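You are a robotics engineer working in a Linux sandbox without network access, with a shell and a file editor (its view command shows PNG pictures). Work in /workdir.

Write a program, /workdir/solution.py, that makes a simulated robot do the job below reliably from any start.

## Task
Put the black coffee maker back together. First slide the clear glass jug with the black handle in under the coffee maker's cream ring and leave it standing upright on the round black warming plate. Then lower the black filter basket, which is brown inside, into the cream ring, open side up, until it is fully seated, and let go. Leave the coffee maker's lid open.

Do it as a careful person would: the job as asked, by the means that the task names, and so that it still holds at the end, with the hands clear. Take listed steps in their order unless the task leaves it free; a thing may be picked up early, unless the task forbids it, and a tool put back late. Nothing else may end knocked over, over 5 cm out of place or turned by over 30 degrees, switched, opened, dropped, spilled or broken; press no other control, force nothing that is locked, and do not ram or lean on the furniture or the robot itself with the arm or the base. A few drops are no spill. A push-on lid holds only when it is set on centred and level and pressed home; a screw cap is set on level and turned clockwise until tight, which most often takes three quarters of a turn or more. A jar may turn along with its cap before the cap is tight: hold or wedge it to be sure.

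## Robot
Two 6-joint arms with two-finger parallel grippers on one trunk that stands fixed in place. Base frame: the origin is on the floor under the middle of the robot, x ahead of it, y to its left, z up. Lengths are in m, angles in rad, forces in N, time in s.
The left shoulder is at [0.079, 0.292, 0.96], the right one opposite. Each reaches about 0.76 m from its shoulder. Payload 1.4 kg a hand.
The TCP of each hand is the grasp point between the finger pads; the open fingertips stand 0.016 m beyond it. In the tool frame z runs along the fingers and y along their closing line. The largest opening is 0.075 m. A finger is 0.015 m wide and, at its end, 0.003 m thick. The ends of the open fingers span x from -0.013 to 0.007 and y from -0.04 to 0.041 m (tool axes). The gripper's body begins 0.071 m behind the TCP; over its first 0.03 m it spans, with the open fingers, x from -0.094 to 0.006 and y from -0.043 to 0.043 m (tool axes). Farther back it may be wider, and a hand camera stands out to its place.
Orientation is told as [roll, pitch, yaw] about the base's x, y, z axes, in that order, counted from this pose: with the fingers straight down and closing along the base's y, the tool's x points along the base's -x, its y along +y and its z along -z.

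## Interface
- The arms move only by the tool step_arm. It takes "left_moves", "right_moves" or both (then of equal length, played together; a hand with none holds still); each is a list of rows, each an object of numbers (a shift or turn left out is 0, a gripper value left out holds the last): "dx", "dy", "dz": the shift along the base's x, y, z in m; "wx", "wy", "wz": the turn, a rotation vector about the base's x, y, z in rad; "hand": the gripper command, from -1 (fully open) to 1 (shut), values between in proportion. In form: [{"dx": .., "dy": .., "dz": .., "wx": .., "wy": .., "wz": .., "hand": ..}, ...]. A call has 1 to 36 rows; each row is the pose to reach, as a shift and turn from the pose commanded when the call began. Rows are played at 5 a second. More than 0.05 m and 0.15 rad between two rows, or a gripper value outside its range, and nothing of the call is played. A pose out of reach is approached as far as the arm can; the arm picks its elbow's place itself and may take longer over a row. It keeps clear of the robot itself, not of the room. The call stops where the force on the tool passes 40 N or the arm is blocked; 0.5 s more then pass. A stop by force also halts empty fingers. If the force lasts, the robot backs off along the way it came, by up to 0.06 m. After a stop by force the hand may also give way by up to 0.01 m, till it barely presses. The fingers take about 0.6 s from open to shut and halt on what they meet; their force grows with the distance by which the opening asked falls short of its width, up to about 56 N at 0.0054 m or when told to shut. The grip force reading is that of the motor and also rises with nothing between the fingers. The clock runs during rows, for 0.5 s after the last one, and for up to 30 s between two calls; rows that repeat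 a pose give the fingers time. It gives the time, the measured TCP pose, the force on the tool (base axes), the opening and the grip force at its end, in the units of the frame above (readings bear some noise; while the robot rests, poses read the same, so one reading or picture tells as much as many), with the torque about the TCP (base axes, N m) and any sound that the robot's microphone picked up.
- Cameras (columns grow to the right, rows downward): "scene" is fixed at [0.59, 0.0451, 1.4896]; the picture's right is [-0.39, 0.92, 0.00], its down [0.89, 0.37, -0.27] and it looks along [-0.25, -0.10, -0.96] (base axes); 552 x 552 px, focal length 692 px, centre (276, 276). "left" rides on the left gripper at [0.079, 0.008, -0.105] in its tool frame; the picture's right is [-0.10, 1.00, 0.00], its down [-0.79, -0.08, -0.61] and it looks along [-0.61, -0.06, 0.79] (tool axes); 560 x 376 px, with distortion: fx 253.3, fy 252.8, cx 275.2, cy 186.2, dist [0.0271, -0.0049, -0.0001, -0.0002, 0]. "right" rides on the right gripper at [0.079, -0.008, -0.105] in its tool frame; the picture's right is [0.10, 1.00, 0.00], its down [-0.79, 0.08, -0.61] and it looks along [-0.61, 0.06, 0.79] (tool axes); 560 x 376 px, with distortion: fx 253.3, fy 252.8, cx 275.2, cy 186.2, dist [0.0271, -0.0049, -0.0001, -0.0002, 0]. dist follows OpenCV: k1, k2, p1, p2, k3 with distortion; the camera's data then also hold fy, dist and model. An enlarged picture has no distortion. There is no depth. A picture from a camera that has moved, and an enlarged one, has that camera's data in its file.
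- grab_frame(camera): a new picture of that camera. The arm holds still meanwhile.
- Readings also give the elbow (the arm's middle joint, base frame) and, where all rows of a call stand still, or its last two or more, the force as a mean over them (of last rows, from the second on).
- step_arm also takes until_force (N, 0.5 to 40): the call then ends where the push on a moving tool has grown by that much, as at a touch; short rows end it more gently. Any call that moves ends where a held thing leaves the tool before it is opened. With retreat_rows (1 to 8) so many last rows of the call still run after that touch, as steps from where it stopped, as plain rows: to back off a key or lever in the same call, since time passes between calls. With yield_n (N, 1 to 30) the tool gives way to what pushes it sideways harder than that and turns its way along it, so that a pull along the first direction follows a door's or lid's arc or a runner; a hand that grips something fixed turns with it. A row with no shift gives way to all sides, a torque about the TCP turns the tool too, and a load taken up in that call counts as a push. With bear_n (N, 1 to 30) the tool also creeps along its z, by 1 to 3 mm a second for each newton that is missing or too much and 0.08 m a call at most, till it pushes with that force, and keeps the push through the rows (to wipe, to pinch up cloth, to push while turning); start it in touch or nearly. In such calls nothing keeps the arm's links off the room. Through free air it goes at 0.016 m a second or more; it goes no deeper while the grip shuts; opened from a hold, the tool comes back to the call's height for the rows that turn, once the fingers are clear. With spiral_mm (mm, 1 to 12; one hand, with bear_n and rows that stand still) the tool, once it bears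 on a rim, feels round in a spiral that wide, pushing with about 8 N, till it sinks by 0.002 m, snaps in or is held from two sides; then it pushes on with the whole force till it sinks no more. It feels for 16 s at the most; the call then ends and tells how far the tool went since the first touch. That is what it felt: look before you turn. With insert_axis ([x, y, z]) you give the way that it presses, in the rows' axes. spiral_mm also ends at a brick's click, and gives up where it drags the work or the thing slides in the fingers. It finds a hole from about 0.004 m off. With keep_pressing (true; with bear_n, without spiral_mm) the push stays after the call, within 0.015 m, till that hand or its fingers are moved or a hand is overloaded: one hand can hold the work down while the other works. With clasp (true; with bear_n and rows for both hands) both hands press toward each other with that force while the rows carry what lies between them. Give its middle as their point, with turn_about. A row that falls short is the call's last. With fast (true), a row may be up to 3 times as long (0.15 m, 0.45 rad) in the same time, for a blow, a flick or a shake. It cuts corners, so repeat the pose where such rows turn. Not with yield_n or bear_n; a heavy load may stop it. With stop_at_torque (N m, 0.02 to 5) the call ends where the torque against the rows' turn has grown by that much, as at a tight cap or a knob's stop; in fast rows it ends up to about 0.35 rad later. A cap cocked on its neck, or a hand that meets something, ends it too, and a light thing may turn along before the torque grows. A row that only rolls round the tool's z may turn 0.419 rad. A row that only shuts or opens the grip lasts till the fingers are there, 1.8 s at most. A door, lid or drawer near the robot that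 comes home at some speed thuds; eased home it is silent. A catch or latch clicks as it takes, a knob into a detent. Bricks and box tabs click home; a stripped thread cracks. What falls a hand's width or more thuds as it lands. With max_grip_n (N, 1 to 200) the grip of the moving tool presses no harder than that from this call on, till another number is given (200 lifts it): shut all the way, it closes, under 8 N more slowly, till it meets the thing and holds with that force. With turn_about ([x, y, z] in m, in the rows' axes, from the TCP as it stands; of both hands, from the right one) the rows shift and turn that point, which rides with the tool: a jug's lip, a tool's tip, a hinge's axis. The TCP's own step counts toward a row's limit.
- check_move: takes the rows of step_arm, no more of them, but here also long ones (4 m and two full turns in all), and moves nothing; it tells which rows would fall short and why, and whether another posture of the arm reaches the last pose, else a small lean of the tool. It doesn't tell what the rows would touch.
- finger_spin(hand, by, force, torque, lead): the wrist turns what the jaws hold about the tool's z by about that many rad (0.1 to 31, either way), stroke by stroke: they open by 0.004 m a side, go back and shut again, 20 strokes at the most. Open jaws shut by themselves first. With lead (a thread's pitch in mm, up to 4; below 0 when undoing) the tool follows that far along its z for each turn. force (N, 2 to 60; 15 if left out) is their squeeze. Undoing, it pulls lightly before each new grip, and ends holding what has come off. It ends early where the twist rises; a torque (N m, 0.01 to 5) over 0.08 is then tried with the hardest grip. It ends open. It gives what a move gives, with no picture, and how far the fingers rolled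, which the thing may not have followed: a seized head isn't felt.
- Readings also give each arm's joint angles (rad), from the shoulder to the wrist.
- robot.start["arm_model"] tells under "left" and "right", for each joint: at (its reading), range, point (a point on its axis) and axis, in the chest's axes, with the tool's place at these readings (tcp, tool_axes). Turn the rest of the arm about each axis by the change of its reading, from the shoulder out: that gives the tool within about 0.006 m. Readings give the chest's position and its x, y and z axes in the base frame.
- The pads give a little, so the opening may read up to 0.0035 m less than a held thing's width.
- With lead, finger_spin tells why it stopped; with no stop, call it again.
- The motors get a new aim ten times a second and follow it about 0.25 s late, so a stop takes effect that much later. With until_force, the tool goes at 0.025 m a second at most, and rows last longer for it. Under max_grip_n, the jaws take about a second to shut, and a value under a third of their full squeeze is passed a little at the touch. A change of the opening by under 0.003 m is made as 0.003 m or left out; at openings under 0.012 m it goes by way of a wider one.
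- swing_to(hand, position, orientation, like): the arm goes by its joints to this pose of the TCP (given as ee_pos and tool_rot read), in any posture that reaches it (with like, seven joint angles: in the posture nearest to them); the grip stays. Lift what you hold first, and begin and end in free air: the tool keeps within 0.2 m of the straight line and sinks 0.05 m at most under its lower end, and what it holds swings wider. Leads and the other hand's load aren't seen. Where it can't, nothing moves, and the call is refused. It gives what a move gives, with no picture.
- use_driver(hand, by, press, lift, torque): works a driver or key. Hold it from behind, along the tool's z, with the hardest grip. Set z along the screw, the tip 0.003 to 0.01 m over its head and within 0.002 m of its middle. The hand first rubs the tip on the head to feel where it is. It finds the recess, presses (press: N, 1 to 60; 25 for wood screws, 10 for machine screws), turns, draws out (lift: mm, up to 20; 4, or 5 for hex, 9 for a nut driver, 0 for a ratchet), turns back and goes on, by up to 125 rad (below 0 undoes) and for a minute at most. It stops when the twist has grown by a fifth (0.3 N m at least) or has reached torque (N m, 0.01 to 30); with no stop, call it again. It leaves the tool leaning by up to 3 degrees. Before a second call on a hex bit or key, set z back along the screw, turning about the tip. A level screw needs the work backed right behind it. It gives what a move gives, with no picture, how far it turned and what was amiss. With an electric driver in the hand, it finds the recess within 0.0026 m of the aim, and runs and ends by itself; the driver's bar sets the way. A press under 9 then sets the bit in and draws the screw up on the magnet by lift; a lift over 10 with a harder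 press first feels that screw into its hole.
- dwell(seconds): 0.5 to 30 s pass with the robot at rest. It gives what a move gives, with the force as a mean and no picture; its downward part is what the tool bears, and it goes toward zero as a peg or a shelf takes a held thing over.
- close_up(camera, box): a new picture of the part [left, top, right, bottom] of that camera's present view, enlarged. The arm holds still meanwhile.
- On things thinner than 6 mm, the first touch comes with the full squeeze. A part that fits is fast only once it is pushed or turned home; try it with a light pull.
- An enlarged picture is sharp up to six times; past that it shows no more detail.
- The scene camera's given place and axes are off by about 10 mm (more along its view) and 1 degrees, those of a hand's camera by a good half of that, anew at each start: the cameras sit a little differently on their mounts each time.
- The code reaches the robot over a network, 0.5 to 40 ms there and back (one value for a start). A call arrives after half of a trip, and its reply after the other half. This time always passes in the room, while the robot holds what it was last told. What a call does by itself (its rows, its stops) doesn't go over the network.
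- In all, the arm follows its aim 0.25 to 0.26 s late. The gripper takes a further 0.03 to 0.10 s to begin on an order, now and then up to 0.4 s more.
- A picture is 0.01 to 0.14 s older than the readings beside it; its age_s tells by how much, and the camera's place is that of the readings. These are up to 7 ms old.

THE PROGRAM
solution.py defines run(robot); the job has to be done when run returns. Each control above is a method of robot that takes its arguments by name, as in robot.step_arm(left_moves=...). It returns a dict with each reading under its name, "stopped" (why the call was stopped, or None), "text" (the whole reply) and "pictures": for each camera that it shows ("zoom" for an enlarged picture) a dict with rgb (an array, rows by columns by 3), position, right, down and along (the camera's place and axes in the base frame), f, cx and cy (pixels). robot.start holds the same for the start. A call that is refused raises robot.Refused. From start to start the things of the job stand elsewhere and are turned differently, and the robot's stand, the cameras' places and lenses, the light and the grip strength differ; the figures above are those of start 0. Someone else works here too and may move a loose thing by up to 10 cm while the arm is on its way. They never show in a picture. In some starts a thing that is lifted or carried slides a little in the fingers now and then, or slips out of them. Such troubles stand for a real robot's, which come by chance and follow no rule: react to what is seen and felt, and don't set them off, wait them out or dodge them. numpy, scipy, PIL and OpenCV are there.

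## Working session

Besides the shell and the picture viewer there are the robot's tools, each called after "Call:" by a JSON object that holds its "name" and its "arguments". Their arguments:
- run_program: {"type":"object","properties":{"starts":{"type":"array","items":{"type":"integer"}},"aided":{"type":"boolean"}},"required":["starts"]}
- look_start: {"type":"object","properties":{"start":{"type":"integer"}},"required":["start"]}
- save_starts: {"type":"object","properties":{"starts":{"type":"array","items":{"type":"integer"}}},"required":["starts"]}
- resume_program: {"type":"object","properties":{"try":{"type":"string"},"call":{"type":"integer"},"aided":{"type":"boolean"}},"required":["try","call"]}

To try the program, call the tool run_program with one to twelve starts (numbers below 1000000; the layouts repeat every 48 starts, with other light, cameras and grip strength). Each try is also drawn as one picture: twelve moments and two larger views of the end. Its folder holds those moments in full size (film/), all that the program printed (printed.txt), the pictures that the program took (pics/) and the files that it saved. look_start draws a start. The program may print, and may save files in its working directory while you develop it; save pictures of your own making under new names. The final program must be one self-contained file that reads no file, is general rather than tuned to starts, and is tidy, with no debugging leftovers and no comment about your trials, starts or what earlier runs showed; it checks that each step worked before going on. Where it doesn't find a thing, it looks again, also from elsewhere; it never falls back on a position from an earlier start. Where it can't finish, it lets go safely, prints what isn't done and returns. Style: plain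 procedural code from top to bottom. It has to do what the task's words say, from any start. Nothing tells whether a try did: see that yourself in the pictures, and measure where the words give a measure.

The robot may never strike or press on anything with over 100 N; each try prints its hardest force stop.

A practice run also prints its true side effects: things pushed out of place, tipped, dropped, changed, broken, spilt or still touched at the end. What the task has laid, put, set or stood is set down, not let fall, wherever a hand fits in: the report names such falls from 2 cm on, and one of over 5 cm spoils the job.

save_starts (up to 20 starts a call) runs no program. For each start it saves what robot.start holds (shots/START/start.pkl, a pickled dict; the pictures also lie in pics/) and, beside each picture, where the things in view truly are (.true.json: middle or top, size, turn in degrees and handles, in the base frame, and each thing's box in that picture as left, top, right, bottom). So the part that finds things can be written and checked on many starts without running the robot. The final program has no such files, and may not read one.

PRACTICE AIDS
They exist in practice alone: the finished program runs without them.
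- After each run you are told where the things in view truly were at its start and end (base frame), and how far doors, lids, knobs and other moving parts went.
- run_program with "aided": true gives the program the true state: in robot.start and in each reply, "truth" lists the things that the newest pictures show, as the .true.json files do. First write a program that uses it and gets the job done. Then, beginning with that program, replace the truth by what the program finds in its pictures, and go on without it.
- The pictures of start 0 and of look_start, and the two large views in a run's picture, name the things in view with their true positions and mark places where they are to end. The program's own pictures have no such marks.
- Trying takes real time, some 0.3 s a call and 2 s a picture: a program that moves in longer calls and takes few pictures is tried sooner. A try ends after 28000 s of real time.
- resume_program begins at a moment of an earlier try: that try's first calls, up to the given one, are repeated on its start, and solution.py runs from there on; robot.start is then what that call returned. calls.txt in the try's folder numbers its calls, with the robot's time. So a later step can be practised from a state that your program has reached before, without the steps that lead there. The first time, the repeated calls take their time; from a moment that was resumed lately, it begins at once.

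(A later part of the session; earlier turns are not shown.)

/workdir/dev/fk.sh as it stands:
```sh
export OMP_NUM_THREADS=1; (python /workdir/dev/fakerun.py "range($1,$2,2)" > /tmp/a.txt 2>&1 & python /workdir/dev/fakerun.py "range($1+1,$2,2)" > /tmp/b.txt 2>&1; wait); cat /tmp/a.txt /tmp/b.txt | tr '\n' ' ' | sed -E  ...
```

```bash
cd /workdir && cat src/p3_see.py
```

```text
# ---------------------------------------------------------------- what is known, and how well
# The state holds six numbers for each of these names. Those of a hand are the errors of its joint
# readings and "slope" how they grow with the angles. All others are a shift and a turn: of the tool,
# lasting ("bias") or passing ("play"), of the camera on its mount, and of each thing.

NAMES = [hand + part for hand in HANDS for part in ("", " slope", " bias", " play", " camera")] + [*FIXED, *LOOSE]
SLOT = {name: slice(6 * i, 6 * i + 6) for i, name in enumerate(NAMES)}
SIZE = 6 * len(NAMES)
PLAY = np.repeat([0.0014, 0.25 * DEG], 3)


def new_state(robot):
    start = robot.start
    s = SimpleNamespace(robot=robot, read=dict(start), random=np.random.default_rng(0),
                        x=np.zeros(SIZE), cov=1e-10 * np.eye(SIZE), base={}, parent={}, turn_seen={},
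                        arm={}, friction={}, weight={}, trail={}, grasp_number=None, caution=0.0,
                        tried={(name, hand): np.zeros(len(GRASPS[name][0])) for name in LOOSE for hand in HANDS})
    for hand in HANDS:
        arm = s.arm[hand] = arm_model(start, hand)
        told = start["pictures"][hand]
        axes = Rotation.from_matrix(np.array([told["right"], told["down"], told["along"]]).T).as_matrix()
        assume(s, hand + " camera", inv(arm.tool) @ frame(told["position"], axes),
               (0.004, 0.003, 0.007, 0.7 * DEG, 0.7 * DEG, 0.7 * DEG), hand)
        errors = np.zeros((6, SIZE))        # in the start posture the joints' errors turn the tool but hardly shift it
        errors[:, SLOT[hand]] = np.diag([0.01, 0.01, 0.012, 0.044, 0.028, 0.04])
        errors[:, SLOT[hand + " bias"]][:, :3] = (arm.tool - tool_pose(arm, arm.at + errors[:, SLOT[hand]]))[:, :3, 3]
        s.cov += errors.T @ errors
        loosen(s, hand + " slope", np.full(6, 0.008))
        loosen(s, hand + " bias", np.repeat([0.0045, 0.009], 3))
        loosen(s, hand + " play", PLAY)
        s.friction[hand], s.weight[hand], s.trail[hand] = np.zeros(6), 0.0, []
    return s


def assume(s, name, T, spread, parent=None):
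    """Begin anew with a thing at pose T, given in the frame of the hand that it rides on, if any."""
    k = SLOT[name]
    s.base[name], s.parent[name], s.x[k] = T, parent, 0
    s.cov[k, :] = s.cov[:, k] = 0
    s.cov[k, k] = np.diag(np.square(spread))


def loosen(s, name, spread):
    s.cov[SLOT[name], SLOT[name]] += np.diag(np.square(spread))


def readings(s, hand):
    return np.array(s.read[hand + "_joint angles"])[JOINTS]


def opening(s, hand):
    return s.read[hand + "_grip_width"]


def tool_error(hand, x):
    return x[..., SLOT[hand + " bias"]] + x[..., SLOT[hand + " play"]]


def pose(s, name, x=None):
    """Where a hand's tool frame or a thing truly is, in the base frame."""
    x = s.x if x is None else x
    if name in HANDS:
        arm, q = s.arm[name], readings(s, name)
        q = q + x[..., SLOT[name]] + x[..., SLOT[name + " slope"]] * (q - arm.at)
        return nudged(tool_pose(arm, q), tool_error(name, x))
    T = s.base[name] @ nudged(np.eye(4), x[..., SLOT[name]])
    return pose(s, s.parent[name], x) @ T if s.parent[name] else T


def things(s):
    return [name for name in FIXED + LOOSE if name in s.base]


def held(s, hand):
    return next((name for name in LOOSE if s.parent.get(name) == hand), None)


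def grip(s, name):
    """The pose of the tool that holds a thing, in that thing's frame."""
    return inv(pose(s, name)) @ pose(s, s.parent[name])


# ---------------------------------------------------------------- fitting shapes to a picture's edges

def prepare(hand, picture):
    f = np.array([picture["f"], picture.get("fy", picture["f"])])
    centre = np.array([picture["cx"], picture["cy"]]) - 0.5
    lens = np.array([[f[0], 0, centre[0]], [0, f[1], centre[1]], [0, 0, 1]])
    rgb = cv2.undistort(picture["rgb"], lens, np.array(picture.get("dist", [0] * 5), float))
    level = np.log(cv2.GaussianBlur(rgb.astype("f"), (0, 0), 0.7) + 60)
    slope = np.stack(np.gradient(cv2.GaussianBlur(level.mean(2), (0, 0), 0.9))[::-1], -1)
    slope /= np.linalg.norm(slope, axis=-1, keepdims=True) + 0.015
    slope[[0, -1]] = slope[:, [0, -1]] = 0
    return SimpleNamespace(hand=hand, f=f, centre=centre, level=level, slope=slope, size=np.array(rgb.shape[1::-1]))


def project(view, points):
    return points[..., :2] / np.maximum(points[..., 2:], 0.01) * view.f + view.centre


def from_camera(s, view, name, x=None):
    return inv(pose(s, view.hand + " camera", x)) @ pose(s, name, x)


def mesh_of(s, name):
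    return finger_mesh(opening(s, name)) if name in HANDS else MESH[name]


def scenery(s, view):
    """All that may hide something from this camera, as pairs of a mesh and its pose in the camera's frame."""
    parts = [(mesh_of(s, name), from_camera(s, view, name)) for name in things(s) + list(HANDS)]
    parts += [(PALM, from_camera(s, view, hand)) for hand in HANDS]
    other = OTHER[view.hand]
    arm = s.arm[other]
    moved = links(arm, joints_for(arm, pose(s, other)))
    spine = [put(moved[i], p[None])[0] for i, p in ((1, arm.point[2]), (2, arm.point[3]), (5, arm.wrist))]
    spine.append(put(pose(s, other), np.array([[-0.044, 0, -0.09]]))[0])
    eye = inv(pose(s, view.hand + " camera"))
    return parts + [(rod(spine[i:i + 2], 0.045, 6), eye) for i in range(3)]


def front_faces(parts):
    quads, faces = [], []
    for mesh, T in parts:
        quad, normal = put(T, mesh["quad"]), mesh["face"][:, :3] @ T[:3, :3].T
        seen = ((normal * quad[:, 0]).sum(1) < 0) & (quad[:, :, 2].max(1) > 0.01)
        quads.append(quad[seen])
        faces.append(np.c_[normal, mesh["face"][:, 3]][seen])
    quads = np.concatenate(quads)
    return quads, np.concatenate(faces), np.cross(quads, np.roll(quads, -1, 1)).transpose(1, 2, 0).astype("f")


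def cast(faces, rays):
    """Depth and shade of the nearest face along each ray."""
    quads, face, sides = faces
    ray, hit = np.nonzero(np.all([rays.astype("f") @ side <= 1e-9 for side in sides], 0))
    along = (face[hit, :3] * quads[hit, 0]).sum(1) / ((face[hit, :3] * rays[ray]).sum(1) - 1e-12)
    order = np.argsort(-along)[:(along > 0).sum()]
    depth, shade = np.full(len(rays), 9.0), np.full(len(rays), ROOM)
    depth[ray[order]], shade[ray[order]] = along[order], face[hit[order], 3]
    return depth, shade


def outline(view, mesh, T, faces, border=10):
    """Visible edge points, their normals in the picture and whether these are known to point to the brighter side."""
    to_eye = inv(T)[:3, 3] - mesh["point"]
    one, two = mesh["one"], mesh["two"]
    sees_one, sees_two = (one[:, :3] * to_eye).sum(1) > 0, (two[:, :3] * to_eye).sum(1) > 0
    crease = (one[:, 3] == CREAM) & ((one[:, :3] * two[:, :3]).sum(1) < 0.5)
    spot = put(T, mesh["point"])
    uv = project(view, spot)
    edge = (sees_one != sees_two) | (sees_one & (crease | (one[:, 3] != two[:, 3])))
    edge &= (spot[:, 2] > 0.02) & (uv > border).all(1) & (uv < view.size - 1 - border).all(1)
    spot, depth = spot[edge], spot[edge, 2:]
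    normal = unit(np.cross(spot, mesh["tangent"][edge] @ T[:3, :3].T) * (1, 1, 0))
    (near, before), (far, after) = (cast(faces, (spot + gap * normal) / depth) for gap in (-0.0004, 0.0004))
    shows = (before != after) | (before == CREAM) | ((before == GLASS) & (abs(near - far) > 0.01))
    shows &= abs(np.minimum(near, far) - depth[:, 0]) < 0.008
    signed = (np.minimum(before, after) < GLASS) & (np.maximum(before, after) > GLASS)
    return mesh["point"][edge][shows], (normal[:, :2] * np.where(after > before, 1, -1)[:, None])[shows], signed[shows]


def agreement(view, uv, normal, signed):
    """How well the picture's slopes agree with sets of edge points, 1 at best."""
    at = np.rint(uv).astype(int).clip(0, view.size - 1)
    slope = view.slope[at[..., 1], at[..., 0]]
    across = slope[..., 0] * normal[:, 0] + slope[..., 1] * normal[:, 1]
    along = slope[..., 0] * normal[:, 1] - slope[..., 1] * normal[:, 0]
    return (np.where(signed, across, across ** 2) - along ** 2).mean(-1)


def nearest_edges(view, uv, normal, signed, reach):
    """For each point, the way along its normal to the likeliest edge (in pixels) and that edge's strength."""
    steps = np.arange(-reach - 1, reach + 1.1, 0.5)
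    line = (uv[:, None] + steps[:, None] * normal[:, None]).astype("f")
    level = cv2.remap(view.level, line[..., 0], line[..., 1], cv2.INTER_LINEAR, borderMode=cv2.BORDER_REPLICATE)
    rise = level[:, 2:] - level[:, :-2]
    rise = np.where(signed[:, None], rise.mean(2), np.sqrt((rise ** 2).mean(2)))
    middle, steps = rise[:, 1:-1], steps[2:-2]
    peak = (middle >= rise[:, 2:]) & (middle > rise[:, :-2]) & (middle > 0.012)
    merit = peak * np.sqrt(middle.clip(0, 0.2)) * np.exp(-(steps / reach) ** 2)
    i, j = np.arange(len(uv)), merit.argmax(1)
    before, top, after = rise[i, j], rise[i, j + 1], rise[i, j + 2]
    offset = steps[j] + 0.5 * np.clip(0.5 * (before - after) / np.minimum(before - 2 * top + after, -1e-9), -0.5, 0.5)
    return offset, np.where(merit[i, j] > 0, np.clip(top / 0.05, 0, 1), 0)


def expected_edges(s, view, names):
    faces = front_faces(scenery(s, view))
    points, normal, signed = zip(*[outline(view, mesh_of(s, n), from_camera(s, view, n), faces) for n in names])
    return list(zip(names, points)), np.concatenate(normal), np.concatenate(signed)


def linearise(s, view, points, root):
    """Pixels and depths of the edge points, and how the pixels move along each column of root."""
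    x = s.x + np.r_[np.zeros((1, SIZE)), 0.01 * root.T]
    spot = np.concatenate([put(from_camera(s, view, name, x), p) for name, p in points], 1)
    uv = project(view, spot)
    return uv[0], spot[0, :, 2], (uv[1:] - uv[0]) / 0.01


def coarse_guess(s, view, points, normal, signed, root):
    """Try random states within the present doubt and narrow down on the best."""
    uv, _, moves = linearise(s, view, points, root)
    few = slice(None, None, 1 + len(uv) // 200)
    uv, moves = uv[few], moves[:, few].reshape(SIZE, -1)
    ways, pixels, _ = np.linalg.svd(moves / np.sqrt(len(uv)), full_matrices=False)
    ways, pixels = ways[:, :8], pixels[:8]
    best = np.zeros((1, 8))
    blur = 1.3 * pixels[0]
    while blur > 0.8:
        count = int(np.clip(30 * blur ** 2, 500, 6000))
        tries = best[s.random.integers(len(best), size=count)]
        tries = np.r_[best, tries + s.random.normal(size=(count, 8)) * np.minimum(1.3, blur / (pixels + 1e-9))]
        seen = uv.astype("f") + (tries.astype("f") @ (ways.T @ moves).astype("f")).reshape(len(tries), -1, 2)
        merit = 100 * agreement(view, seen, normal[few].astype("f"), signed[few]) - 0.5 * (tries ** 2).sum(1)
        best = tries[np.argsort(-merit)[:1 + int(2 * blur)]]
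        blur /= 2.2
    return ways @ best[0]


def fit(s, view, names, least=0.5, fewest=30):
    """Fit these things to the picture, and keep the result if at least that share of their edges is found.
    Returns the share, the surplus of found edge points over missed ones, and the same for the parts
    that show a thing's turn; or None if the things are hardly in view."""
    before, root = s.x, np.linalg.cholesky(s.cov + 1e-12 * np.eye(SIZE))
    points, normal, signed = expected_edges(s, view, names)
    if len(normal) < fewest:
        return None
    z = coarse_guess(s, view, points, normal, signed, root)
    s.x = before + root @ z
    points, normal, signed = expected_edges(s, view, names)
    if len(normal) < fewest:
        s.x = before
        return None
    for reach in (5, 4, 3, 2, 2):
        uv, depth, moves = linearise(s, view, points, root)
        gain = (moves * normal).sum(2).T
        offset, strength = nearest_edges(view, uv, normal, signed, reach)
        noise = 8 * (0.5 ** 2 + (0.0004 * view.f[0] / depth) ** 2)
        wanted = offset + gain @ z
        for _ in range(3):
            weight = strength / noise / (1 + ((wanted - gain @ z) / (reach / 2.5)) ** 2) ** 2
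            certainty = gain.T @ (gain * weight[:, None]) + np.eye(SIZE)
            z = np.linalg.solve(certainty, gain.T @ (weight * wanted))
        s.x = before + root @ z
    found = strength * (abs(offset) < 1 + 0.0003 * view.f[0] / depth)
    jutting = np.concatenate([np.hypot(p[:, 0], p[:, 1]) > ROUND.get(name, 1) for name, p in points])
    if found.mean() >= least:
        s.cov = root @ np.linalg.solve(certainty, root.T)
    else:
        s.x = before
    return SimpleNamespace(share=found.mean(), surplus=(2 * found - 1).sum(), turn=(2 * found[jutting] - 1).sum())


# ---------------------------------------------------------------- finding the things

def scan(s, view, name, poses, radius, heights=(0,), taken=()):
    """The best places for a shape among level shifts of the given poses, best first and well apart.
    taken lists pairs of a pose and the distance that the shape must keep from it."""
    eye = inv(pose(s, view.hand + " camera"))
    step = max(0.0025, 0.012 * np.linalg.norm(put(eye, poses[:1, :3, 3])))
    across = step * np.arange(-(radius // step), radius // step + 1)
    shifts = np.stack(grid(across, across, heights), 1)
    shifts = shifts[np.hypot(shifts[:, 0], shifts[:, 1]) <= radius]
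    for T, distance in taken:
        shifts = shifts[gap(frame(shifts) @ poses[0], T) > distance]
    near = radius < 0.05
    in_front = [part for part in scenery(s, view) if near and part[0] is not MESH[name]]
    merits = np.zeros((len(poses), len(shifts)))
    for T, merit in zip(eye @ poses, merits):
        faces = front_faces([(MESH[name], T), *in_front])
        points, normal, signed = outline(view, MESH[name], T, faces, 10 if near else -500)
        few = slice(None, None, 1 if near else 1 + len(points) // 130)
        for k in range(0, len(shifts) if len(points) >= 20 else 0, 4000):
            spot = put(T, points[few]).astype("f") + (shifts[k:k + 4000] @ eye[:3, :3].T).astype("f")[:, None]
            merit[k:k + 4000] = len(points) * agreement(view, project(view, spot), normal[few], signed[few])
    best = []
    while len(best) < 3 and merits.max(initial=0) > 0:
        i, j = np.unravel_index(merits.argmax(), merits.shape)
        best.append(frame(shifts[j]) @ poses[i])
        alike = np.linalg.norm(poses[:, :3, :3] - poses[i, :3, :3], axis=(1, 2)) < (0.7 if near else 3)
        merits[np.ix_(alike, np.linalg.norm((shifts - shifts[j])[:, :2], axis=1) < 0.03)] = 0
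    return best


def turned_guesses(s, view, name, T):
    """The likeliest turns of a thing that stands about at T."""
    return scan(s, view, name, upright(T[:3, 3], np.arange(0, 360, 10) * DEG), 0.008)


def standing(shift, yaw):
    """The doubt about a thing that stands on a known level."""
    return np.array([shift, shift, 0.0005, 0.1 * DEG, 0.1 * DEG, yaw])


def belief(s):
    return s.x.copy(), s.cov.copy(), dict(s.base), dict(s.parent)


def adopt(s, kept):
    s.x, s.cov, s.base, s.parent = (part.copy() for part in kept)


def choose(s, view, name, guesses, spread, needed, parent=None):
    """Fit a thing anew from each guess at its pose and keep the best fit, if its surplus is more than needed."""
    before = kept = belief(s)
    best = None
    for T in guesses:
        adopt(s, before)
        assume(s, name, inv(pose(s, parent)) @ T if parent else T, spread, parent)
        result = fit(s, view, [name])
        if DEBUG > 1: print('   choose', name, T[:3,3].round(3), round(yaw_of(T)/DEG), show(result), needed)
        if result and result.share > 0.62 and result.surplus > needed:
            best, needed, kept = result, result.surplus, belief(s)
    adopt(s, kept)
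    return best


def gap(a, b):
    """Level distance between two poses."""
    return np.linalg.norm(a[..., :2, 3] - b[..., :2, 3], axis=-1)


def find_fixed(s, view):
    """Look for whichever of the machine and the tables is not known yet."""
    eye = pose(s, view.hand + " camera")
    sight = eye[:3, :3] @ (0, -0.3, 1)
    for name in FIXED:
        machine = [pose(s, n) for n in ("ring", "machine") if n in s.base]
        if name in s.base or bool(machine) == (name == "ring"):
            continue
        if name == "machine":
            del s.base["ring"]
            if not choose(s, view, name, turned_guesses(s, view, name, machine[0]), standing(0.01, 5 * DEG), 100):
                assume(s, "ring", machine[0], standing(0.01, 0))
            continue
        middle = eye[:3, 3] + sight * (HEIGHT[name] - eye[2, 3]) / min(sight[2], -0.3)
        if name == "stand":
            middle[:2] = machine[0][:2, 3]
        guesses = scan(s, view, name, frame(middle)[None], 0.12 if name == "stand" else 0.55,
                       np.linspace(-0.04, 0.04, 5) / (2 if machine else 1),
                       [(machine[0], 0.2)] if name == "table" else [])
        choose(s, view, name, [frame((*T[:2, 3], HEIGHT[name])) for T in guesses], standing(0.03, 0), 60)


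def check_turn(s, view, name, result):
    """Try other turns of a thing whose jutting parts are not where they were thought to be."""
    before = belief(s)
    guesses = turned_guesses(s, view, name, pose(s, name))
    other = choose(s, view, name, guesses, standing(0.004, 5 * DEG), result.surplus + 6)
    if other and other.turn > min(10, s.turn_seen.get(name, 0)):
        return other
    adopt(s, before)
    return result


def follow_held(s, view, name):
    """See how a thing sits in the fingers; if it is not where it was, try how it may have slid or swung."""
    loosen(s, name, np.repeat([0.0015, 1.2 * DEG], 3))
    result = fit(s, view, [name], 0.62)
    if result and result.share < 0.7:
        hand = s.parent[name]
        tool, T = pose(s, hand), pose(s, name)
        swing, spin = grid(np.arange(-30, 31, 10) * DEG, np.arange(-20, 21, 10) * DEG)
        swung = frame(tool[:3, 3], turn(Z, spin) @ turn(tool[:3, 1], swing)) @ frame(-tool[:3, 3]) @ T
        guesses = [T, *scan(s, view, name, swung, 0.011, np.arange(-0.03, 0.006, 0.0035))]
        spread = np.repeat([0.004, 5 * DEG], 3)
        return choose(s, view, name, guesses, spread, max(30, result.surplus + 20), hand) or result
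    return result


def follow_loose(s, view, name):
    """Find a loose thing where it was, or else wherever it stands on the table now."""
    result, places = None, []
    if name in s.base:
        before = belief(s)
        housed = "machine" in s.base and in_machine(s, name)
        loosen(s, name, standing(0.001, DEG) if housed else standing(0.004, 3 * DEG))
        result = fit(s, view, [name], 0.6, 75)
        if result is None:
            adopt(s, before)
            return None
        places = [pose(s, name)]
    if "table" in s.base and (result is None or result.share < 0.68):
        taken = [(pose(s, n), 0.1) for n in obstacles(s, name) if n in LOOSE]
        middle = upright(pose(s, "table")[:3, 3], np.arange(0, 360, 30) * DEG)
        places += [T for T in scan(s, view, name, middle, 0.16, taken=taken)
                   if result is None or result.share < 0.6 or gap(T, pose(s, name)) > 0.012]
        found = choose(s, view, name, places, standing(0.005, 10 * DEG), max(40, result.surplus + 25 if result else 0))
        if found:
            result, s.turn_seen[name] = found, 0
    if result and result.share > 0.6 and result.turn < 8:
        result = check_turn(s, view, name, result)
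    if result and result.share > 0.6:
        s.turn_seen[name] = max(s.turn_seen.get(name, 0), result.turn)
    return result


def follow_fixed(s, view):
    """Refine the arm's errors and the places of the machine and the tables."""
    known = [name for name in things(s) if name in FIXED]
    loosen(s, view.hand, np.full(6, 0.08 * DEG))
    if "machine" in known:
        loosen(s, "machine", standing(0.0002, 0.5 * DEG))
    result = fit(s, view, known, 0.58) if known else None
    if result and result.share < 0.58:
        before = belief(s)
        loosen(s, view.hand, np.full(6, 1.2 * DEG))
        result = fit(s, view, known, 0.62)
        if not result or result.share < 0.62:
            adopt(s, before)
    if result and result.share > 0.58 and result.turn < 0:
        machine = fit(s, view, ["machine"], 2)
        if machine and machine.turn < 0:
            check_turn(s, view, "machine", machine)
    if result:
        s.turn_seen["machine"] = max(s.turn_seen.get("machine", 0), result.turn)
    return result


def digest(s, hand, picture):
    """Bring what is known up to date with a picture. Returns the share of each loose thing's edges that
    was found in it (None: out of view)."""
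    view = prepare(hand, picture)
    if DEBUG: record(s, hand, picture)
    fit(s, view, [hand], 0.6)
    fixed = follow_fixed(s, view)
    if not {"machine", "table", "stand"} <= set(s.base):
        find_fixed(s, view)
    shares = {}
    for name in LOOSE:
        result = (follow_held if s.parent.get(name) else follow_loose)(s, view, name)
        shares[name] = result and result.share
        if DEBUG: s.shown[name] = result
    if DEBUG: report(s, view, fixed)
    return shares
```

```bash
cd /workdir && cat src/p2_shapes.py dev/debug.py; cat dev/lib.py dev/fakerun.py
```

```text
# ---------------------------------------------------------------- shapes of the things
# Each thing has its own frame, z up. The machine's origin is the middle of the warming plate and
# its x points to the switch; the jug's x points to its handle and the basket's x to its tab.
# "table" is the one that jug and basket stand on, "stand" the lower one under the machine.
# "ring" stands in for the machine until it is known which way that faces.

HEIGHT = {"ring": 0.449, "machine": 0.449, "table": 0.48, "stand": 0.42, "jug": 0.48, "basket": 0.48}
ROUND = {"machine": 0.075, "jug": 0.062, "basket": 0.067}       # what lies beyond this radius shows the turn
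FIXED = ("ring", "table", "stand", "machine")
LOOSE = ("basket", "jug")
SEAT = {"jug": 0.0, "basket": 0.1545}       # height of the foot over the plate when in place
FOOT = {"jug": 0.052, "basket": 0.021}      # radius on which a thing stands
DARK, BROWN, GLASS, ROOM, TOP, CREAM = 0.0, 0.25, 0.35, 0.7, 0.75, 1.0


def loft(rings, shades, step=0.006):
    """Mesh through closed rings: its faces, and points along its edges with the two faces there."""
    rings = np.asarray(rings, float)
    ahead = np.roll(rings, -1, 1)
    quad = np.stack([rings[:-1], ahead[:-1], ahead[1:], rings[1:]], 2)
    normal = unit(np.cross(quad[:, :, 2] - quad[:, :, 0], quad[:, :, 3] - quad[:, :, 1]))
    face = np.concatenate([normal, np.broadcast_to(np.reshape(shades, (-1, 1, 1)), normal.shape[:2] + (1,))], 2)
    edge = np.r_[np.concatenate([rings[1:-1], ahead[1:-1], face[:-1], face[1:]], 2).reshape(-1, 14),
                 np.concatenate([rings[:-1], rings[1:], face, np.roll(face, 1, 1)], 2).reshape(-1, 14)]
    count = np.ceil(np.round(np.linalg.norm(edge[:, 3:6] - edge[:, :3], axis=1) / step, 2)).astype(int)
    edge = np.repeat(edge, count, 0)
    part = np.concatenate([(np.arange(n) + 0.5) / n for n in count if n])[:, None]
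    along = edge[:, 3:6] - edge[:, :3]
    return dict(quad=quad.reshape(-1, 4, 3), face=face.reshape(-1, 4), point=edge[:, :3] + part * along,
                tangent=unit(along), one=edge[:, 6:10], two=edge[:, 10:])


def lathe(profile, n=48):
    """Round body from rows of (radius, height, shade of the band that follows)."""
    circle = heading(np.arange(n) * 2 * np.pi / n) * (1 + (np.pi / n) ** 2 / 4)
    return loft([r * circle + z * Z for r, z, _ in profile], [shade for _, _, shade in profile[:-1]])


def capped(rings, shade=DARK, step=0.006):
    rings = np.array(rings, float)
    return loft([0 * rings[0] + rings[0].mean(0), *rings, 0 * rings[-1] + rings[-1].mean(0)], shade, step)


def oblong(x0, x1, y0, y1, z, r=0.0):
    corners = np.array([[x1 - r, y1 - r, z], [x0 + r, y1 - r, z], [x0 + r, y0 + r, z], [x1 - r, y0 + r, z]])
    arcs = (np.arange(4)[:, None] + np.linspace(0, 1, 4 if r else 1)) * np.pi / 2
    return (corners[:, None] + r * heading(arcs)).reshape(-1, 3)


def block(x0, x1, y, z0, z1, r=0.0, T=np.eye(4)):
    return capped([put(T, oblong(x0, x1, -y, y, z, r)) for z in (z0, z1)])


def rod(path, r, n=16):
    path = np.asarray(path, float)
    around = heading(np.arange(n) * 2 * np.pi / n)
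    rings = []
    for p, d in zip(path, unit(np.gradient(path, axis=0))):
        side = unit(Y - d * d[1])
        rings.append(p + r * around @ np.array([side, np.cross(d, side), d]))
    return capped(rings)


def join(*parts):
    return {key: np.concatenate([part[key] for part in parts]) for key in parts[0]}


def table_mesh(r):
    return lathe([(0, -0.012, DARK), (r - 0.003, -0.012, DARK), (r, -0.009, DARK), (r, -0.003, DARK),
                  (r - 0.003, 0, DARK), (r - 0.0055, 0, TOP), (0, 0, TOP)], 72)


def make_meshes():
    ring = lathe([(0.0555, 0.16, CREAM), (0.0735, 0.16, CREAM), (0.0735, 0.2093, CREAM),
                  (0.0555, 0.2093, CREAM), (0.0555, 0.16, CREAM)])
    arc = heading(np.linspace(0, np.pi, 13))[:, :2] * 0.07 + (0, 0.152)
    hinge = frame((-0.152, 0, 0.261), turn(Y, -10 * DEG))
    lid = [put(hinge, np.array([(x, y, z) for y, z in [(0.07, 0.002), *arc, (-0.07, 0.002)]]))
           for x in (-0.006, 0.002)]
    machine = join(ring, capped(lid),
                   lathe([(0, -0.029, DARK), (0.0734, -0.029, DARK), (0.0734, -0.002, DARK), (0, -0.002, DARK)]),
                   block(-0.15, 0, 0.0705, -0.029, -0.003, 0.012),
                   block(-0.15, -0.0724, 0.0705, -0.003, 0.074, 0.012),
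                   block(-0.15, -0.0737, 0.072, 0.074, 0.2536, 0.029),
                   block(0, 0.025, 0.009, -0.004, 0.004, 0, frame((0.074, 0, 0.185), turn(Y, -25 * DEG))))
    basket = join(block(0.051, 0.0965, 0.0095, 0.072, 0.079),
                  lathe([(0, 0, DARK), (0.021, 0, DARK), (0.055, 0.0545, DARK), (0.0652, 0.0545, DARK),
                         (0.0652, 0.0606, DARK), (0.051, 0.0606, DARK), (0.051, 0.092, DARK),
                         (0.0495, 0.092, BROWN), (0.0495, 0.055, BROWN), (0.018, 0.004, BROWN), (0, 0.004, BROWN)]))
    bend = [(0.084 + 0.014 * np.sin(a), 0, 0.094 + 0.014 * np.cos(a)) for a in np.linspace(0, np.pi / 2, 5)]
    jug = join(rod([(0.056, 0, 0.107), (0.07, 0, 0.108), *bend, (0.098, 0, 0.084), (0.098, 0, 0.0305)], 0.007),
               lathe([(0, 0, GLASS), (0.05, 0, GLASS), (0.0567, 0.005, GLASS), (0.0587, 0.014, GLASS),
                      (0.0587, 0.088, GLASS), (0.0578, 0.098, DARK), (0.0543, 0.113, GLASS), (0.0494, 0.135, GLASS),
                      (0.0474, 0.135, GLASS), (0.056, 0.085, GLASS), (0.056, 0.005, GLASS), (0, 0.005, GLASS)]))
    return dict(ring=ring, machine=machine, table=table_mesh(0.1651), stand=table_mesh(0.1701), basket=basket, jug=jug)


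def finger_mesh(width):
    """Both fingers in the tool frame, from sections of (z, back x, front x, inner y, outer y)."""
    sections = [(-0.057, -0.094, 0.008, 0.002, 0.0225), (-0.047, -0.094, 0.007, 0.002, 0.0208),
                (-0.036, -0.058, 0.0067, 0.002, 0.0163), (-0.022, -0.041, 0.0065, 0.0017, 0.0108),
                (-0.011, -0.0305, 0.0063, 0.001, 0.0068), (0.003, -0.018, 0.0065, 0.0002, 0.004),
                (0.0142, -0.007, 0.0065, 0, 0.0025), (0.016, -0.005, 0.0045, 0, 0.0025)]
    return join(*[capped([oblong(x0, x1, *sorted(side * (width / 2 + np.array(ys))), z)
                          for z, x0, x1, *ys in sections], GLASS, 0.003) for side in (1, -1)])


MESH = make_meshes()
PALM = block(-0.094, 0.01, 0.062, -0.1, -0.056)

# For clearances, things are upright blocks (x from, x to, half width, z from, z to, corner radius) ...
SOLIDS = {
    "ring": [(-0.08, 0.08, 0.08, 0, 0.3, 0.08)],
    "table": [(-0.166, 0.166, 0.166, -0.48, 0, 0.166)],
    "stand": [(-0.171, 0.171, 0.171, -0.42, 0, 0.171)],
    "machine": [(-0.074, 0.074, 0.074, 0.16, 0.21, 0.074), (-0.15, 0.074, 0.074, -0.03, 0, 0.07),
                (-0.152, -0.073, 0.072, -0.03, 0.255, 0.012), (-0.2, -0.148, 0.07, 0.25, 0.48, 0),
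                (0.07, 0.105, 0.015, 0.17, 0.205, 0)],
    "jug": [(-0.06, 0.06, 0.06, 0, 0.136, 0.06), (0.05, 0.105, 0.007, 0.028, 0.115, 0.007)],
    "basket": [(-0.066, 0.066, 0.066, 0.04, 0.061, 0.066), (-0.052, 0.052, 0.052, 0, 0.092, 0.052),
               (0.05, 0.097, 0.01, 0.071, 0.08, 0)],
    "body": [(-0.126, 0.126, 0.41, 0.812, 0.85, 0), (-0.055, 0.055, 0.1, 0, 0.85, 0)]}


def ball_ring(r, z, size):
    return [(*(r * d[:2]), z, size) for d in heading(np.arange(10) * np.pi / 5)]


# ... and whatever moves is a set of balls (x, y, z, radius).
BALLS = {
    "jug": np.array(ball_ring(0.045, 0.015, 0.015) + ball_ring(0.037, 0.07, 0.024) + ball_ring(0.04, 0.123, 0.013)
                    + [(0.098, 0, 0.035, 0.008), (0.098, 0, 0.07, 0.008), (0.095, 0, 0.105, 0.01)]),
    "basket": np.array(ball_ring(0.057, 0.058, 0.01) + ball_ring(0.042, 0.083, 0.01)
                       + [(0, 0, 0.028, 0.03), (0.087, 0, 0.076, 0.012)]),
    "palm": np.array([(x, y, -0.09, 0.023) for x in (-0.075, -0.013) for y in (-0.028, 0.028)]
                     + [(-0.044, 0, -0.125, 0.035), (0.087, 0, -0.115, 0.022), (0.04, 0, -0.11, 0.015)])}


def finger_balls(width):
    spots = [(0, 0.012, 0.005), (0, -0.005, 0.006), (-0.017, -0.003, 0.005), (-0.03, -0.018, 0.007),
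             (-0.002, -0.03, 0.009), (-0.05, -0.037, 0.009), (-0.07, -0.049, 0.01), (-0.086, -0.055, 0.011),
             (-0.004, -0.055, 0.012)]
    return np.array([(x, side * (width / 2 + r), z, r) for x, z, r in spots for side in (1, -1)])


# ---- development hooks
import pickle, time, copy
DEBUG = 1
REC = []; MOVES = []; TRUTH = {}
LOG = open('log.txt', 'w')
def log(*a, **k): print(*a, file=LOG, flush=True)
def show(r): return '-' if r is None else f'{r.share:.2f}/{r.surplus:.0f}/{r.turn:.0f}'
class Spy:
    def __init__(me, robot): me.r = robot; me.start = robot.start; me.n = 0; me.note(robot.start)
    def note(me, out):
        for t in out.get('truth') or []: TRUTH[t['name']] = t
    def __getattr__(me, k):
        f = getattr(me.r, k)
        if k == 'Refused': return f
        def g(**kw):
            out = f(**kw); me.n += 1; me.note(out)
            if out.get('stopped'): log('   STOPPED', out['stopped'])
            if out.get('sound') or 'sound' in out.get('text', ''): log('   SOUND', [l for l in out['text'].split('\n') if 'sound' in l])
            return out
        return g
def begin(s):
    s.robot = Spy(s.robot); s.shown = {}; s.t0 = time.time()
def record(s, hand, picture):
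    p = dict(picture); p['rgb'] = cv2.imencode('.png', p['rgb'])[1]
    st = {k: copy.deepcopy(v) for k, v in vars(s).items() if k not in ('robot', 'read')}
    st['read'] = {k: v for k, v in s.read.items() if k not in ('pictures', 'text', 'truth')}
    REC.append(dict(hand=hand, picture=p, state=st, truth=dict(TRUTH)))
def errors(s, truth):
    out = ''
    if 'warming plate' in truth and 'machine' in s.base:
        P = np.array(truth['warming plate']['top']); M = pose(s, 'machine'); off = M[:3, 3] - P
        out += f' M{(off*1e3).round().astype(int)[:2]}{wrap(yaw_of(M)-155*DEG)/DEG:.0f}'
        for n, k, c in (('jug', 'coffee jug', (.0235, 0, .0675)), ('basket', 'filter basket', (.016, 0, .046))):
            if k in truth and n in s.base:
                t = truth[k]; T = pose(s, n); e = put(T, np.array([c]))[0] - t['centre']
                out += f' {n[0].upper()}{"h" if s.parent[n] else ""}{(e*1e3).round().astype(int)}{wrap(yaw_of(T)-t["yaw"]*DEG)/DEG:.0f} t{tilt_of(T)/DEG:.0f}/{t["tilt"]}'
    return ' '.join(out.split())
def report(s, view, fixed):
    log(f'L{len(REC)-1} c{getattr(s.robot,"n",0)} {view.hand[0]} F{show(fixed)} b{show(s.shown["basket"])} j{show(s.shown["jug"])}', errors(s, TRUTH), flush=True)
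def moved(s, hand, q, n):
    a = tool_pose(s.arm[hand], q); b = tool_pose(s.arm[hand], readings(s, hand))
    MOVES.append((hand, q, readings(s, hand), n, held(s, hand)))
    log(f'  m {hand[0]}{n}', ((b-a)[:3, 3]*1e3).round().astype(int), f'{apart(a,b)[1]/DEG:.1f}', 'F', np.round(s.read[hand+'_wrist_force']).astype(int), 'w', opening(s, hand), true_offset(s, hand))
def true_offset(s, hand):
    if 'warming plate' not in TRUTH: return ''
    P = np.array(TRUTH['warming plate']['top'])
    for n, k, c, z in (('jug', 'coffee jug', .0235, .0675), ('basket', 'filter basket', .016, .046 + .1545)):
        if k in TRUTH and np.linalg.norm(pose(s, hand)[:2, 3] - P[:2]) < .16:
            t = TRUTH[k]; e = np.array(t['centre']) - c * heading(np.array(t['yaw'] * DEG)) - P - z * Z
            if np.linalg.norm(e) < .04 and (held(s, hand) in (n, None)) and (n == 'basket' or pose(s, hand)[2, 3] < .6): return f"{n[0]}{(e*1e3).round().astype(int)} t{t['tilt']}"
    return ''
def planned(s, name, cost, hand, number, spot):
    if number is None: return
    T = GRASPS[name][0][number]
    log(f'PLAN {name} {cost:.1f} {hand} #{number} az{np.degrees(np.arctan2(T[1,3],T[0,3])):.0f} p{np.degrees(np.arcsin(-T[2,2])):.0f}', 'home' if spot is None else f'{spot[:2,3].round(3)} {yaw_of(spot)/DEG:.0f}')
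def no_route(s, hand, way, left, other, up):
    log('   NOROUTE', hand, 'load' if up is not None else 'empty', other is not None, 'from', way[0,:3,3].round(2), (left[0]*1e3).clip(None,99).astype(int), 'to', way[-1,:3,3].round(2), (left[-1]*1e3).clip(None,99).astype(int), 'min', (left.min(0)*1e3).clip(None,99).astype(int), left.argmin(0))
job = run
def run(robot):
    t = time.time(); c = time.process_time()
    try: job(robot)
    finally:
        pickle.dump((REC, MOVES), open('log.pkl', 'wb'))
        print(f'real {time.time()-t:.0f} cpu {time.process_time()-c:.0f}')
import sys,glob,time
sys.path.insert(0,'/workdir/dev')
from common import *
for f in sorted(glob.glob('/workdir/src/p[0-9]_*.py')): exec(compile(open(f).read(),f,'exec'))
def world(t):
    P=np.array(t['warming plate']['top']);W=dict(machine=upright(P,155*DEG),table=upright(P+[-.1037,-.2666,.031],0.),stand=upright(P+[.038,.002,-.029],0.))
    for n,k,o in (('jug','coffee jug',.0235),('basket','filter basket',.016)):
        y=t[k]['yaw']*DEG;W[n]=upright(np.r_[t[k]['centre'][:2],.48]-o*heading(np.array(y)),y)
    return W
def overlay(s,view,scale=1,names=None):
    im=(255*(np.clip(np.exp(view.level)-60,0,255)/255.)**.7).astype(np.uint8);im=cv2.resize(im,None,fx=scale,fy=scale,interpolation=cv2.INTER_CUBIC)
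    pts,n,sg=expected_edges(s,view,names or things(s)+[view.hand])
    uv=np.concatenate([project(view,put(from_camera(s,view,k),p)) for k,p in pts])
    for (x,y),g in zip((uv+.5)*scale-.5,sg): cv2.circle(im,(int(x*16),int(y*16)),10,(255,0,0) if g else (0,80,255),-1,cv2.LINE_AA,4)
    return im
def fake(n): return new_state(SimpleNamespace(start=start(n)))
def err(s,W,n):
    T=pose(s,n);return np.r_[(T[:3,3]-W[n][:3,3])*1e3,wrap(yaw_of(T)-yaw_of(W[n]))/DEG].round(0).astype(int)

DEBUG=0
def show(r): return '-' if r is None else f'{r.share:.2f}/{r.surplus:.0f}/{r.turn:.0f}'
import copy
def load(run):
    d=sorted(glob.glob(f'/workdir/runs/{run}'))[0];return pickle.load(open(d+'/log.pkl','rb'))
def restore(rec):
    s=SimpleNamespace(**copy.deepcopy(rec['state']));s.robot=None
    p=dict(rec['picture']);p['rgb']=cv2.imdecode(p['rgb'],1)
    return s,p
def record(*a): pass
def report(s,view,fixed): print(view.hand,'F',show(fixed),'b',show(s.shown['basket']),'j',show(s.shown['jug']))
def replay(run,idx,cols=3,out='/workdir/view/o.png',scale=1,after=True):
    REC,M=load(run);ims=[]
    for i in idx:
        s,p=restore(REC[i]);h=REC[i]['hand']
        if after: digest(s,h,p)
        im=overlay(s,prepare(h,p),scale);cv2.putText(im,f'L{i}',(5,20),0,.7,(255,255,0),2);ims.append(im)
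    sheet(ims,cols,out)
# kinematic dry run: belief = truth, no vision
exec(open('/workdir/dev/lib.py').read())
DEBUG=1
class Refused(Exception): pass
class Fake:
    Refused=Refused
    def __init__(me,n): me.start=start(n);me.n=0;me.rows=0
    def step_arm(me,**kw):
        s=me.s;(k,rows),=kw.items();h=k.split('_')[0];me.n+=1;me.rows+=len(rows)
        last=np.zeros(6)
        for r in rows:
            v=np.array([r.get(a,0) for a in ('dx','dy','dz','wx','wy','wz')])
            if np.linalg.norm(v[:3]-last[:3])>.05 or np.linalg.norm(rotvec(turn(v[3:])@turn(last[3:]).T))>.15: raise Refused('row too long')
            last=v
        T=tool_pose(s.arm[h],readings(s,h));T=frame(T[:3,3]+v[:3],turn(v[3:])@T[:3,:3])
        q=np.zeros(7);q[JOINTS]=joints_for(s.arm[h],T);out={h+'_joint angles':q,'stopped':None}
        for r in rows:
            if 'hand' in r: out[h+'_grip_width']=max(.01,(1-r['hand'])/2*.075)
        return out
    def grab_frame(me,camera): return dict(pictures={camera:None})
FRICTION=np.zeros(6);STIFFNESS=np.full(6,1e9)
def digest(s,h,p): return dict(jug=.9,basket=.9)
def begin(s):
    s.robot.s=s
    for n,T in WORLD.items(): assume(s,n,T,standing(.001,.01));s.turn_seen[n]=50
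def moved(*a): pass
def log(*a): pass
def planned(s,name,cost,hand,number,spot):
    if number is None: return
    T = GRASPS[name][0][number]
    print(f'[{name[0]} {cost:.1f} {hand[0]} az{np.degrees(np.arctan2(T[1,3],T[0,3])):.0f} p{np.degrees(np.arcsin(-T[2,2])):.0f}', ']' if spot is None else f'-> {((spot-pose(s,"table"))[:2,3]*100).round().astype(int)} {yaw_of(spot)/DEG:.0f}]',end=' ')
def no_route(s, hand, way, left, other, up):
    print('\n   NOROUTE', hand, 'load' if up is not None else 'empty', other is not None, 'from', way[0,:3,3].round(2), (left[0]*1e3).clip(None,99).astype(int), 'to', way[-1,:3,3].round(2), (left[-1]*1e3).clip(None,99).astype(int), 'min', (left.min(0)*1e3).clip(None,99).astype(int), left.argmin(0))
def layout(n):
    W=world(truth(n%36))
    if n<36: return W
    g=np.random.default_rng(n);name=LOOSE[g.integers(2)];oth=[k for k in LOOSE if k!=name][0]
    while True:
        T=frame(heading(np.array(g.uniform(0,7)))*g.uniform(.03,.1))@W[name]@upright((0,0,0),g.normal(0,.4))
        B=BALLS[name]
        if gap(T,W['table'])<.115 and clearance({oth:W[oth],'machine':W['machine']},put(T,B[:,:3]),B[:,3])>.004: W[name]=T;return W
if __name__=='__main__':
    for n in eval(sys.argv[1]):
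        WORLD=layout(n);t=time.time();r=Fake(n%36);print(n,end=' ');run(r);print('   ',f'{time.time()-t:.0f}s calls {r.n} rows {r.rows}',flush=True)
```

```bash
cd /workdir && (nohup bash dev/fk.sh 36 144 > /tmp/fk_out.txt 2>&1 &) ; for n in 20 26; do echo == $n; grep -B7 -A3 "cannot be set" runs/019_start$n/log.txt | cut -c1-170; done
```

```text
== 20
L8 c16 l F0.80/53/0 b0.88/117/0 j0.75/126/0 M[4 3]1 Jh[6 0 0]0 t1/0 B[5 3 0]1 t0/0
L9 c17 r F0.76/169/43 b- j0.82/90/18 M[4 3]1 Jh[6 2 0]1 t1/0 B[5 4 1]1 t0/0
  m r25 [3 2 2] 0.8 F [ 0 -2 -2] w 0.0146 
L10 c19 r F0.89/178/71 b0.81/114/1 j0.88/107/25 M[4 4]0 Jh[7 3 1]0 t1/1 B[4 3 1]2 t0/0
  m r18 [ 0 -3  7] 1.2 F [-1 -2  1] w 0.0146 
L11 c21 l F0.68/39/0 b0.88/116/0 j0.78/97/22 M[4 4]0 Jh[ 4 -9 -1]0 t20/22 B[4 4 1]2 t0/0
L12 c22 r F0.68/26/0 b0.93/91/0 j0.70/78/-4 M[4 3]0 Jh[ 8 -2 0]-0 t20/22 B[4 4 1]2 t0/0
Setback: the jug cannot be set down as it is held now
L13 c23 r F0.72/30/0 b0.93/89/0 j0.74/91/9 M[4 3]0 Jh[ 8 -2 1]-0 t20/22 B[3 4 2]2 t0/0
  m l25 [-3  0 -3] 0.6 F [ 4  0 -3] w 0.075 
L14 c25 l F0.74/268/-2 b0.89/157/11 j0.82/54/10 M[4 3]0 Jh[ 7 -2 1]1 t19/22 B[4 4 1]0 t0/0
--
L32 c74 l F0.69/90/49 b- j0.74/65/14 M[3 4]1 Jh[6 4 1]1 t0/1 B[6 3 0]0 t0/0
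  m l2 [3 0 3] 1.6 F [ 0 -1 -5] w 0.0145 
  m l2 [ 3 -2  4] 1.1 F [-1  2 -4] w 0.0145 
  m l2 [ 3 -1  4] 0.7 F [-1 -2 -2] w 0.0145 
  m l2 [ 3 -1  3] 0.7 F [0 0 2] w 0.0145 
  m l7 [12 -2 16] 4.4 F [-3  0  2] w 0.0145 
L33 c80 l F0.81/80/57 b- j0.64/36/9 M[3 3]0 Jh[30 12 12]2 t4/14 B[6 3 0]0 t0/0
Setback: the jug cannot be set down as it is held now
  m l15 [-18   7 -26] 7.6 F [ 0  0 -2] w 0.0143 
  m r14 [-2  1 -4] 0.8 F [ 6  3 -3] w 0.0746 
L34 c83 r F0.84/323/56 b0.97/161/12 j0.87/213/28 M[3 3]0 Jh[ 2 8 -3]3 t8/6 B[4 3 0]0 t0/0
== 26
L26 c63 l F- b- j0.83/113/11 M[ 2 -5]1 Jh[ 0 -10 1]-0 t2/3 B[ 2 -6 0]1 t0/0
  m l10 [ 0  0 -1] 0.6 F [ 1  1 -1] w 0.0144 
L27 c65 l F0.74/117/46 b- j0.72/75/-5 M[ 2 -6]0 Jh[ 1 -10 1]0 t3/4 B[ 2 -6 1]1 t0/0
  m l9 [2 1 2] 0.8 F [ 0  1 -1] w 0.0144 
  m r18 [1 1 0] 0.5 F [-2 -3  2] w 0.0752 
L28 c68 r F0.77/261/51 b- j0.78/139/3 M[ 2 -5]1 Jh[ 2 -9 1]-1 t6/6 B[ 2 -6 1]1 t0/0
L29 c69 l F0.74/184/53 b- j0.83/110/14 M[ 2 -5]1 Jh[ 1 -9 1]1 t6/6 B[ 2 -6 1]1 t0/0
Setback: the jug cannot be set down as it is held now
  m r12 [-1 -1 -2] 0.4 F [ 2  2 -3] w 0.0752 
L30 c71 r F0.74/219/38 b0.88/146/12 j0.80/169/11 M[ 1 -5]1 Jh[ 1 -8 2]0 t7/7 B[ 3 -6 1]0 t0/0
L31 c72 l F0.71/167/38 b- j0.76/85/2 M[ 1 -5]1 Jh[ 1 -7 2]1 t7/7 B[ 3 -6 1]0 t0/0
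```

```bash
cd /workdir && for n in 22 23; do echo == $n; grep -B5 -A3 -E "Setback" runs/019_start$n/log.txt | cut -c1-170; done
```

```text
== 22
PLAN jug 3.5 left #7 az0 p52 [ 0.382 -0.218] 120
  m r8 [-2  0  1] 0.5 F [ 3  0 -2] w 0.075 
L6 c10 r F0.87/535/26 b0.83/93/6 j0.85/229/50 M[3 2]1 J[ 7 -1 0]2 t0/0 B[ 4 -1 0]1 t0/0
  m l16 [-1 -3  0] 0.5 F [-2  2  2] w 0.0441 
L7 c12 l F0.72/68/23 b0.91/173/12 j0.80/146/2 M[3 2]1 J[ 6 -33 0]84 t0/0 B[5 0 1]1 t0/0
Setback: the jug is not where it was
  m r10 [-1  0 -2] 0.9 F [ 4 -1 -2] w 0.075 
L8 c14 r F0.84/411/115 b0.85/107/6 j0.81/172/41 M[3 2]1 J[6 1 0]1 t0/0 B[ 4 -1 1]2 t0/0
  m l14 [ 0  1 -2] 0.2 F [ 1  0 -3] w 0.075 
--
L19 c37 l F0.61/48/56 b0.67/37/0 j0.32/-66/2 M[3 1]0 Jh[ 7 -40 32]-1 t0/39 B[2 3 0]-0 t0/0
  m l10 [ 0 -1  4] 0.9 F [-1 -2 -1] w 0.0143 
  m r16 [4 1 3] 0.5 F [ 3  2 -1] w 0.075 
L20 c40 r F0.75/245/23 b- j0.28/-113/0 M[3 1]0 Jh[ 14 -38 30]0 t1/39 B[2 3 0]-0 t0/0
L21 c41 l F0.62/105/42 b- j0.38/-42/-16 M[3 2]1 Jh[ 18 -38 31]0 t1/39 B[3 2 1]-0 t0/0
Setback: the jug is not seen in the fingers
  m r12 [-3 -1 -2] 0.6 F [ 4  2 -3] w 0.075 
L22 c43 r F0.76/242/34 b0.88/130/16 j0.62/71/9 M[3 2]1 Jh[ 6 -19 3]-8 t31/39 B[4 0 1]1 t0/0
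L23 c44 l F0.65/121/31 b- j0.78/63/-8 M[3 2]1 Jh[ 2 -1 0]-1 t41/39 B[4 0 1]1 t0/0
== 23
L4 c6 l F0.71/51/0 b0.88/79/16 j0.69/107/9 M[-2 -3]-1 J[-41 -36 0]178 t0/0 B[-5 -1 0]-1 t0/0
  m r9 [0 1 1] 0.2 F [1 1 2] w 0.0439 
L5 c8 r F0.86/265/62 b0.92/170/8 j0.77/130/-3 M[-2 -3]-1 J[-42 -35 0]179 t0/0 B[-5 0 1]-1 t0/0
  m r8 [-3 -1 -2] 0.6 F [ 0 -2  3] w 0.0439 
L6 c10 r F0.72/124/48 b0.55/20/0 j0.82/138/16 M[-2 -3]-1 J[-37 -40 0]-166 t0/0 B[-5 0 0]-1 t0/0
Setback: the jug is not where it was
  m r10 [-1  0 -2] 0.2 F [ 1  0 -2] w 0.0751 
L7 c12 r F0.86/404/67 b0.88/125/12 j0.78/118/1 M[-2 -3]-1 J[-37 -39 0]-165 t0/0 B[-6 0 0]-1 t0/0
  m l13 [-1  1  1] 0.3 F [-3  0  0] w 0.0751 
--
  m r7 [-1  0 -1] 0.4 F [ 0 -1  2] w 0.0439 
L11 c20 r F0.82/190/36 b0.84/139/0 j0.72/98/-13 M[-2 -3]-1 J[-43 -35 0]174 t0/0 B[-6 -2 0]-1 t0/0
  m r7 [-1  1 -1] 0.5 F [-1  0  3] w 0.0439 
L12 c22 r F0.71/127/4 b0.84/105/0 j0.65/41/-12 M[-2 -3]-1 J[-44 -36 1]175 t0/0 B[-6 -3 1]-1 t0/0
  m r2 [-1  1 -1] 0.3 F [ 0  1 -1] w 0.0439 
Setback: the jug is not in the fingers
  m r7 [ 0  0 -1] 0.4 F [ 0  1 -3] w 0.0445 
  m r7 [-2 -1  0] 0.4 F [ 0 -2 -3] w 0.0751 
L13 c28 r F0.82/396/140 b0.90/155/8 j0.75/109/-2 M[-2 -3]-1 J[-43 -36 1]176 t0/0 B[-6 -1 1]-1 t0/0
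  m l14 [-2  0 -3] 0.5 F [ 3 -1 -2] w 0.0751 
L14 c30 l F0.78/443/75 b0.73/96/16 j0.75/82/16 M[-2 -3]-1 J[-41 -35 1]176 t0/0 B[-5 -1 0]-1 t0/0
PLAN jug 3.9 right #8 az0 p64 [ 0.487 -0.183] 165
  m l15 [3 2 4] 0.5 F [-5  2  2] w 0.0751 
L15 c32 l F0.64/34/0 b- j0.68/115/45 M[-2 -3]-1 J[-9 -3 0]-2 t0/0 B[-5 -1 0]-1 t0/0
Setback: the jug is not where it was
  m r2 [ 2 -2  1] 0.4 F [-1 -1  2] w 0.0751 
L16 c34 r F0.83/397/138 b0.86/136/9 j0.75/120/8 M[-2 -3]-1 J[-9 -3 0]-1 t0/0 B[-5 -1 0]-1 t0/0
  m l15 [-3 -1 -2] 0.4 F [ 4 -1 -2] w 0.0751 
```

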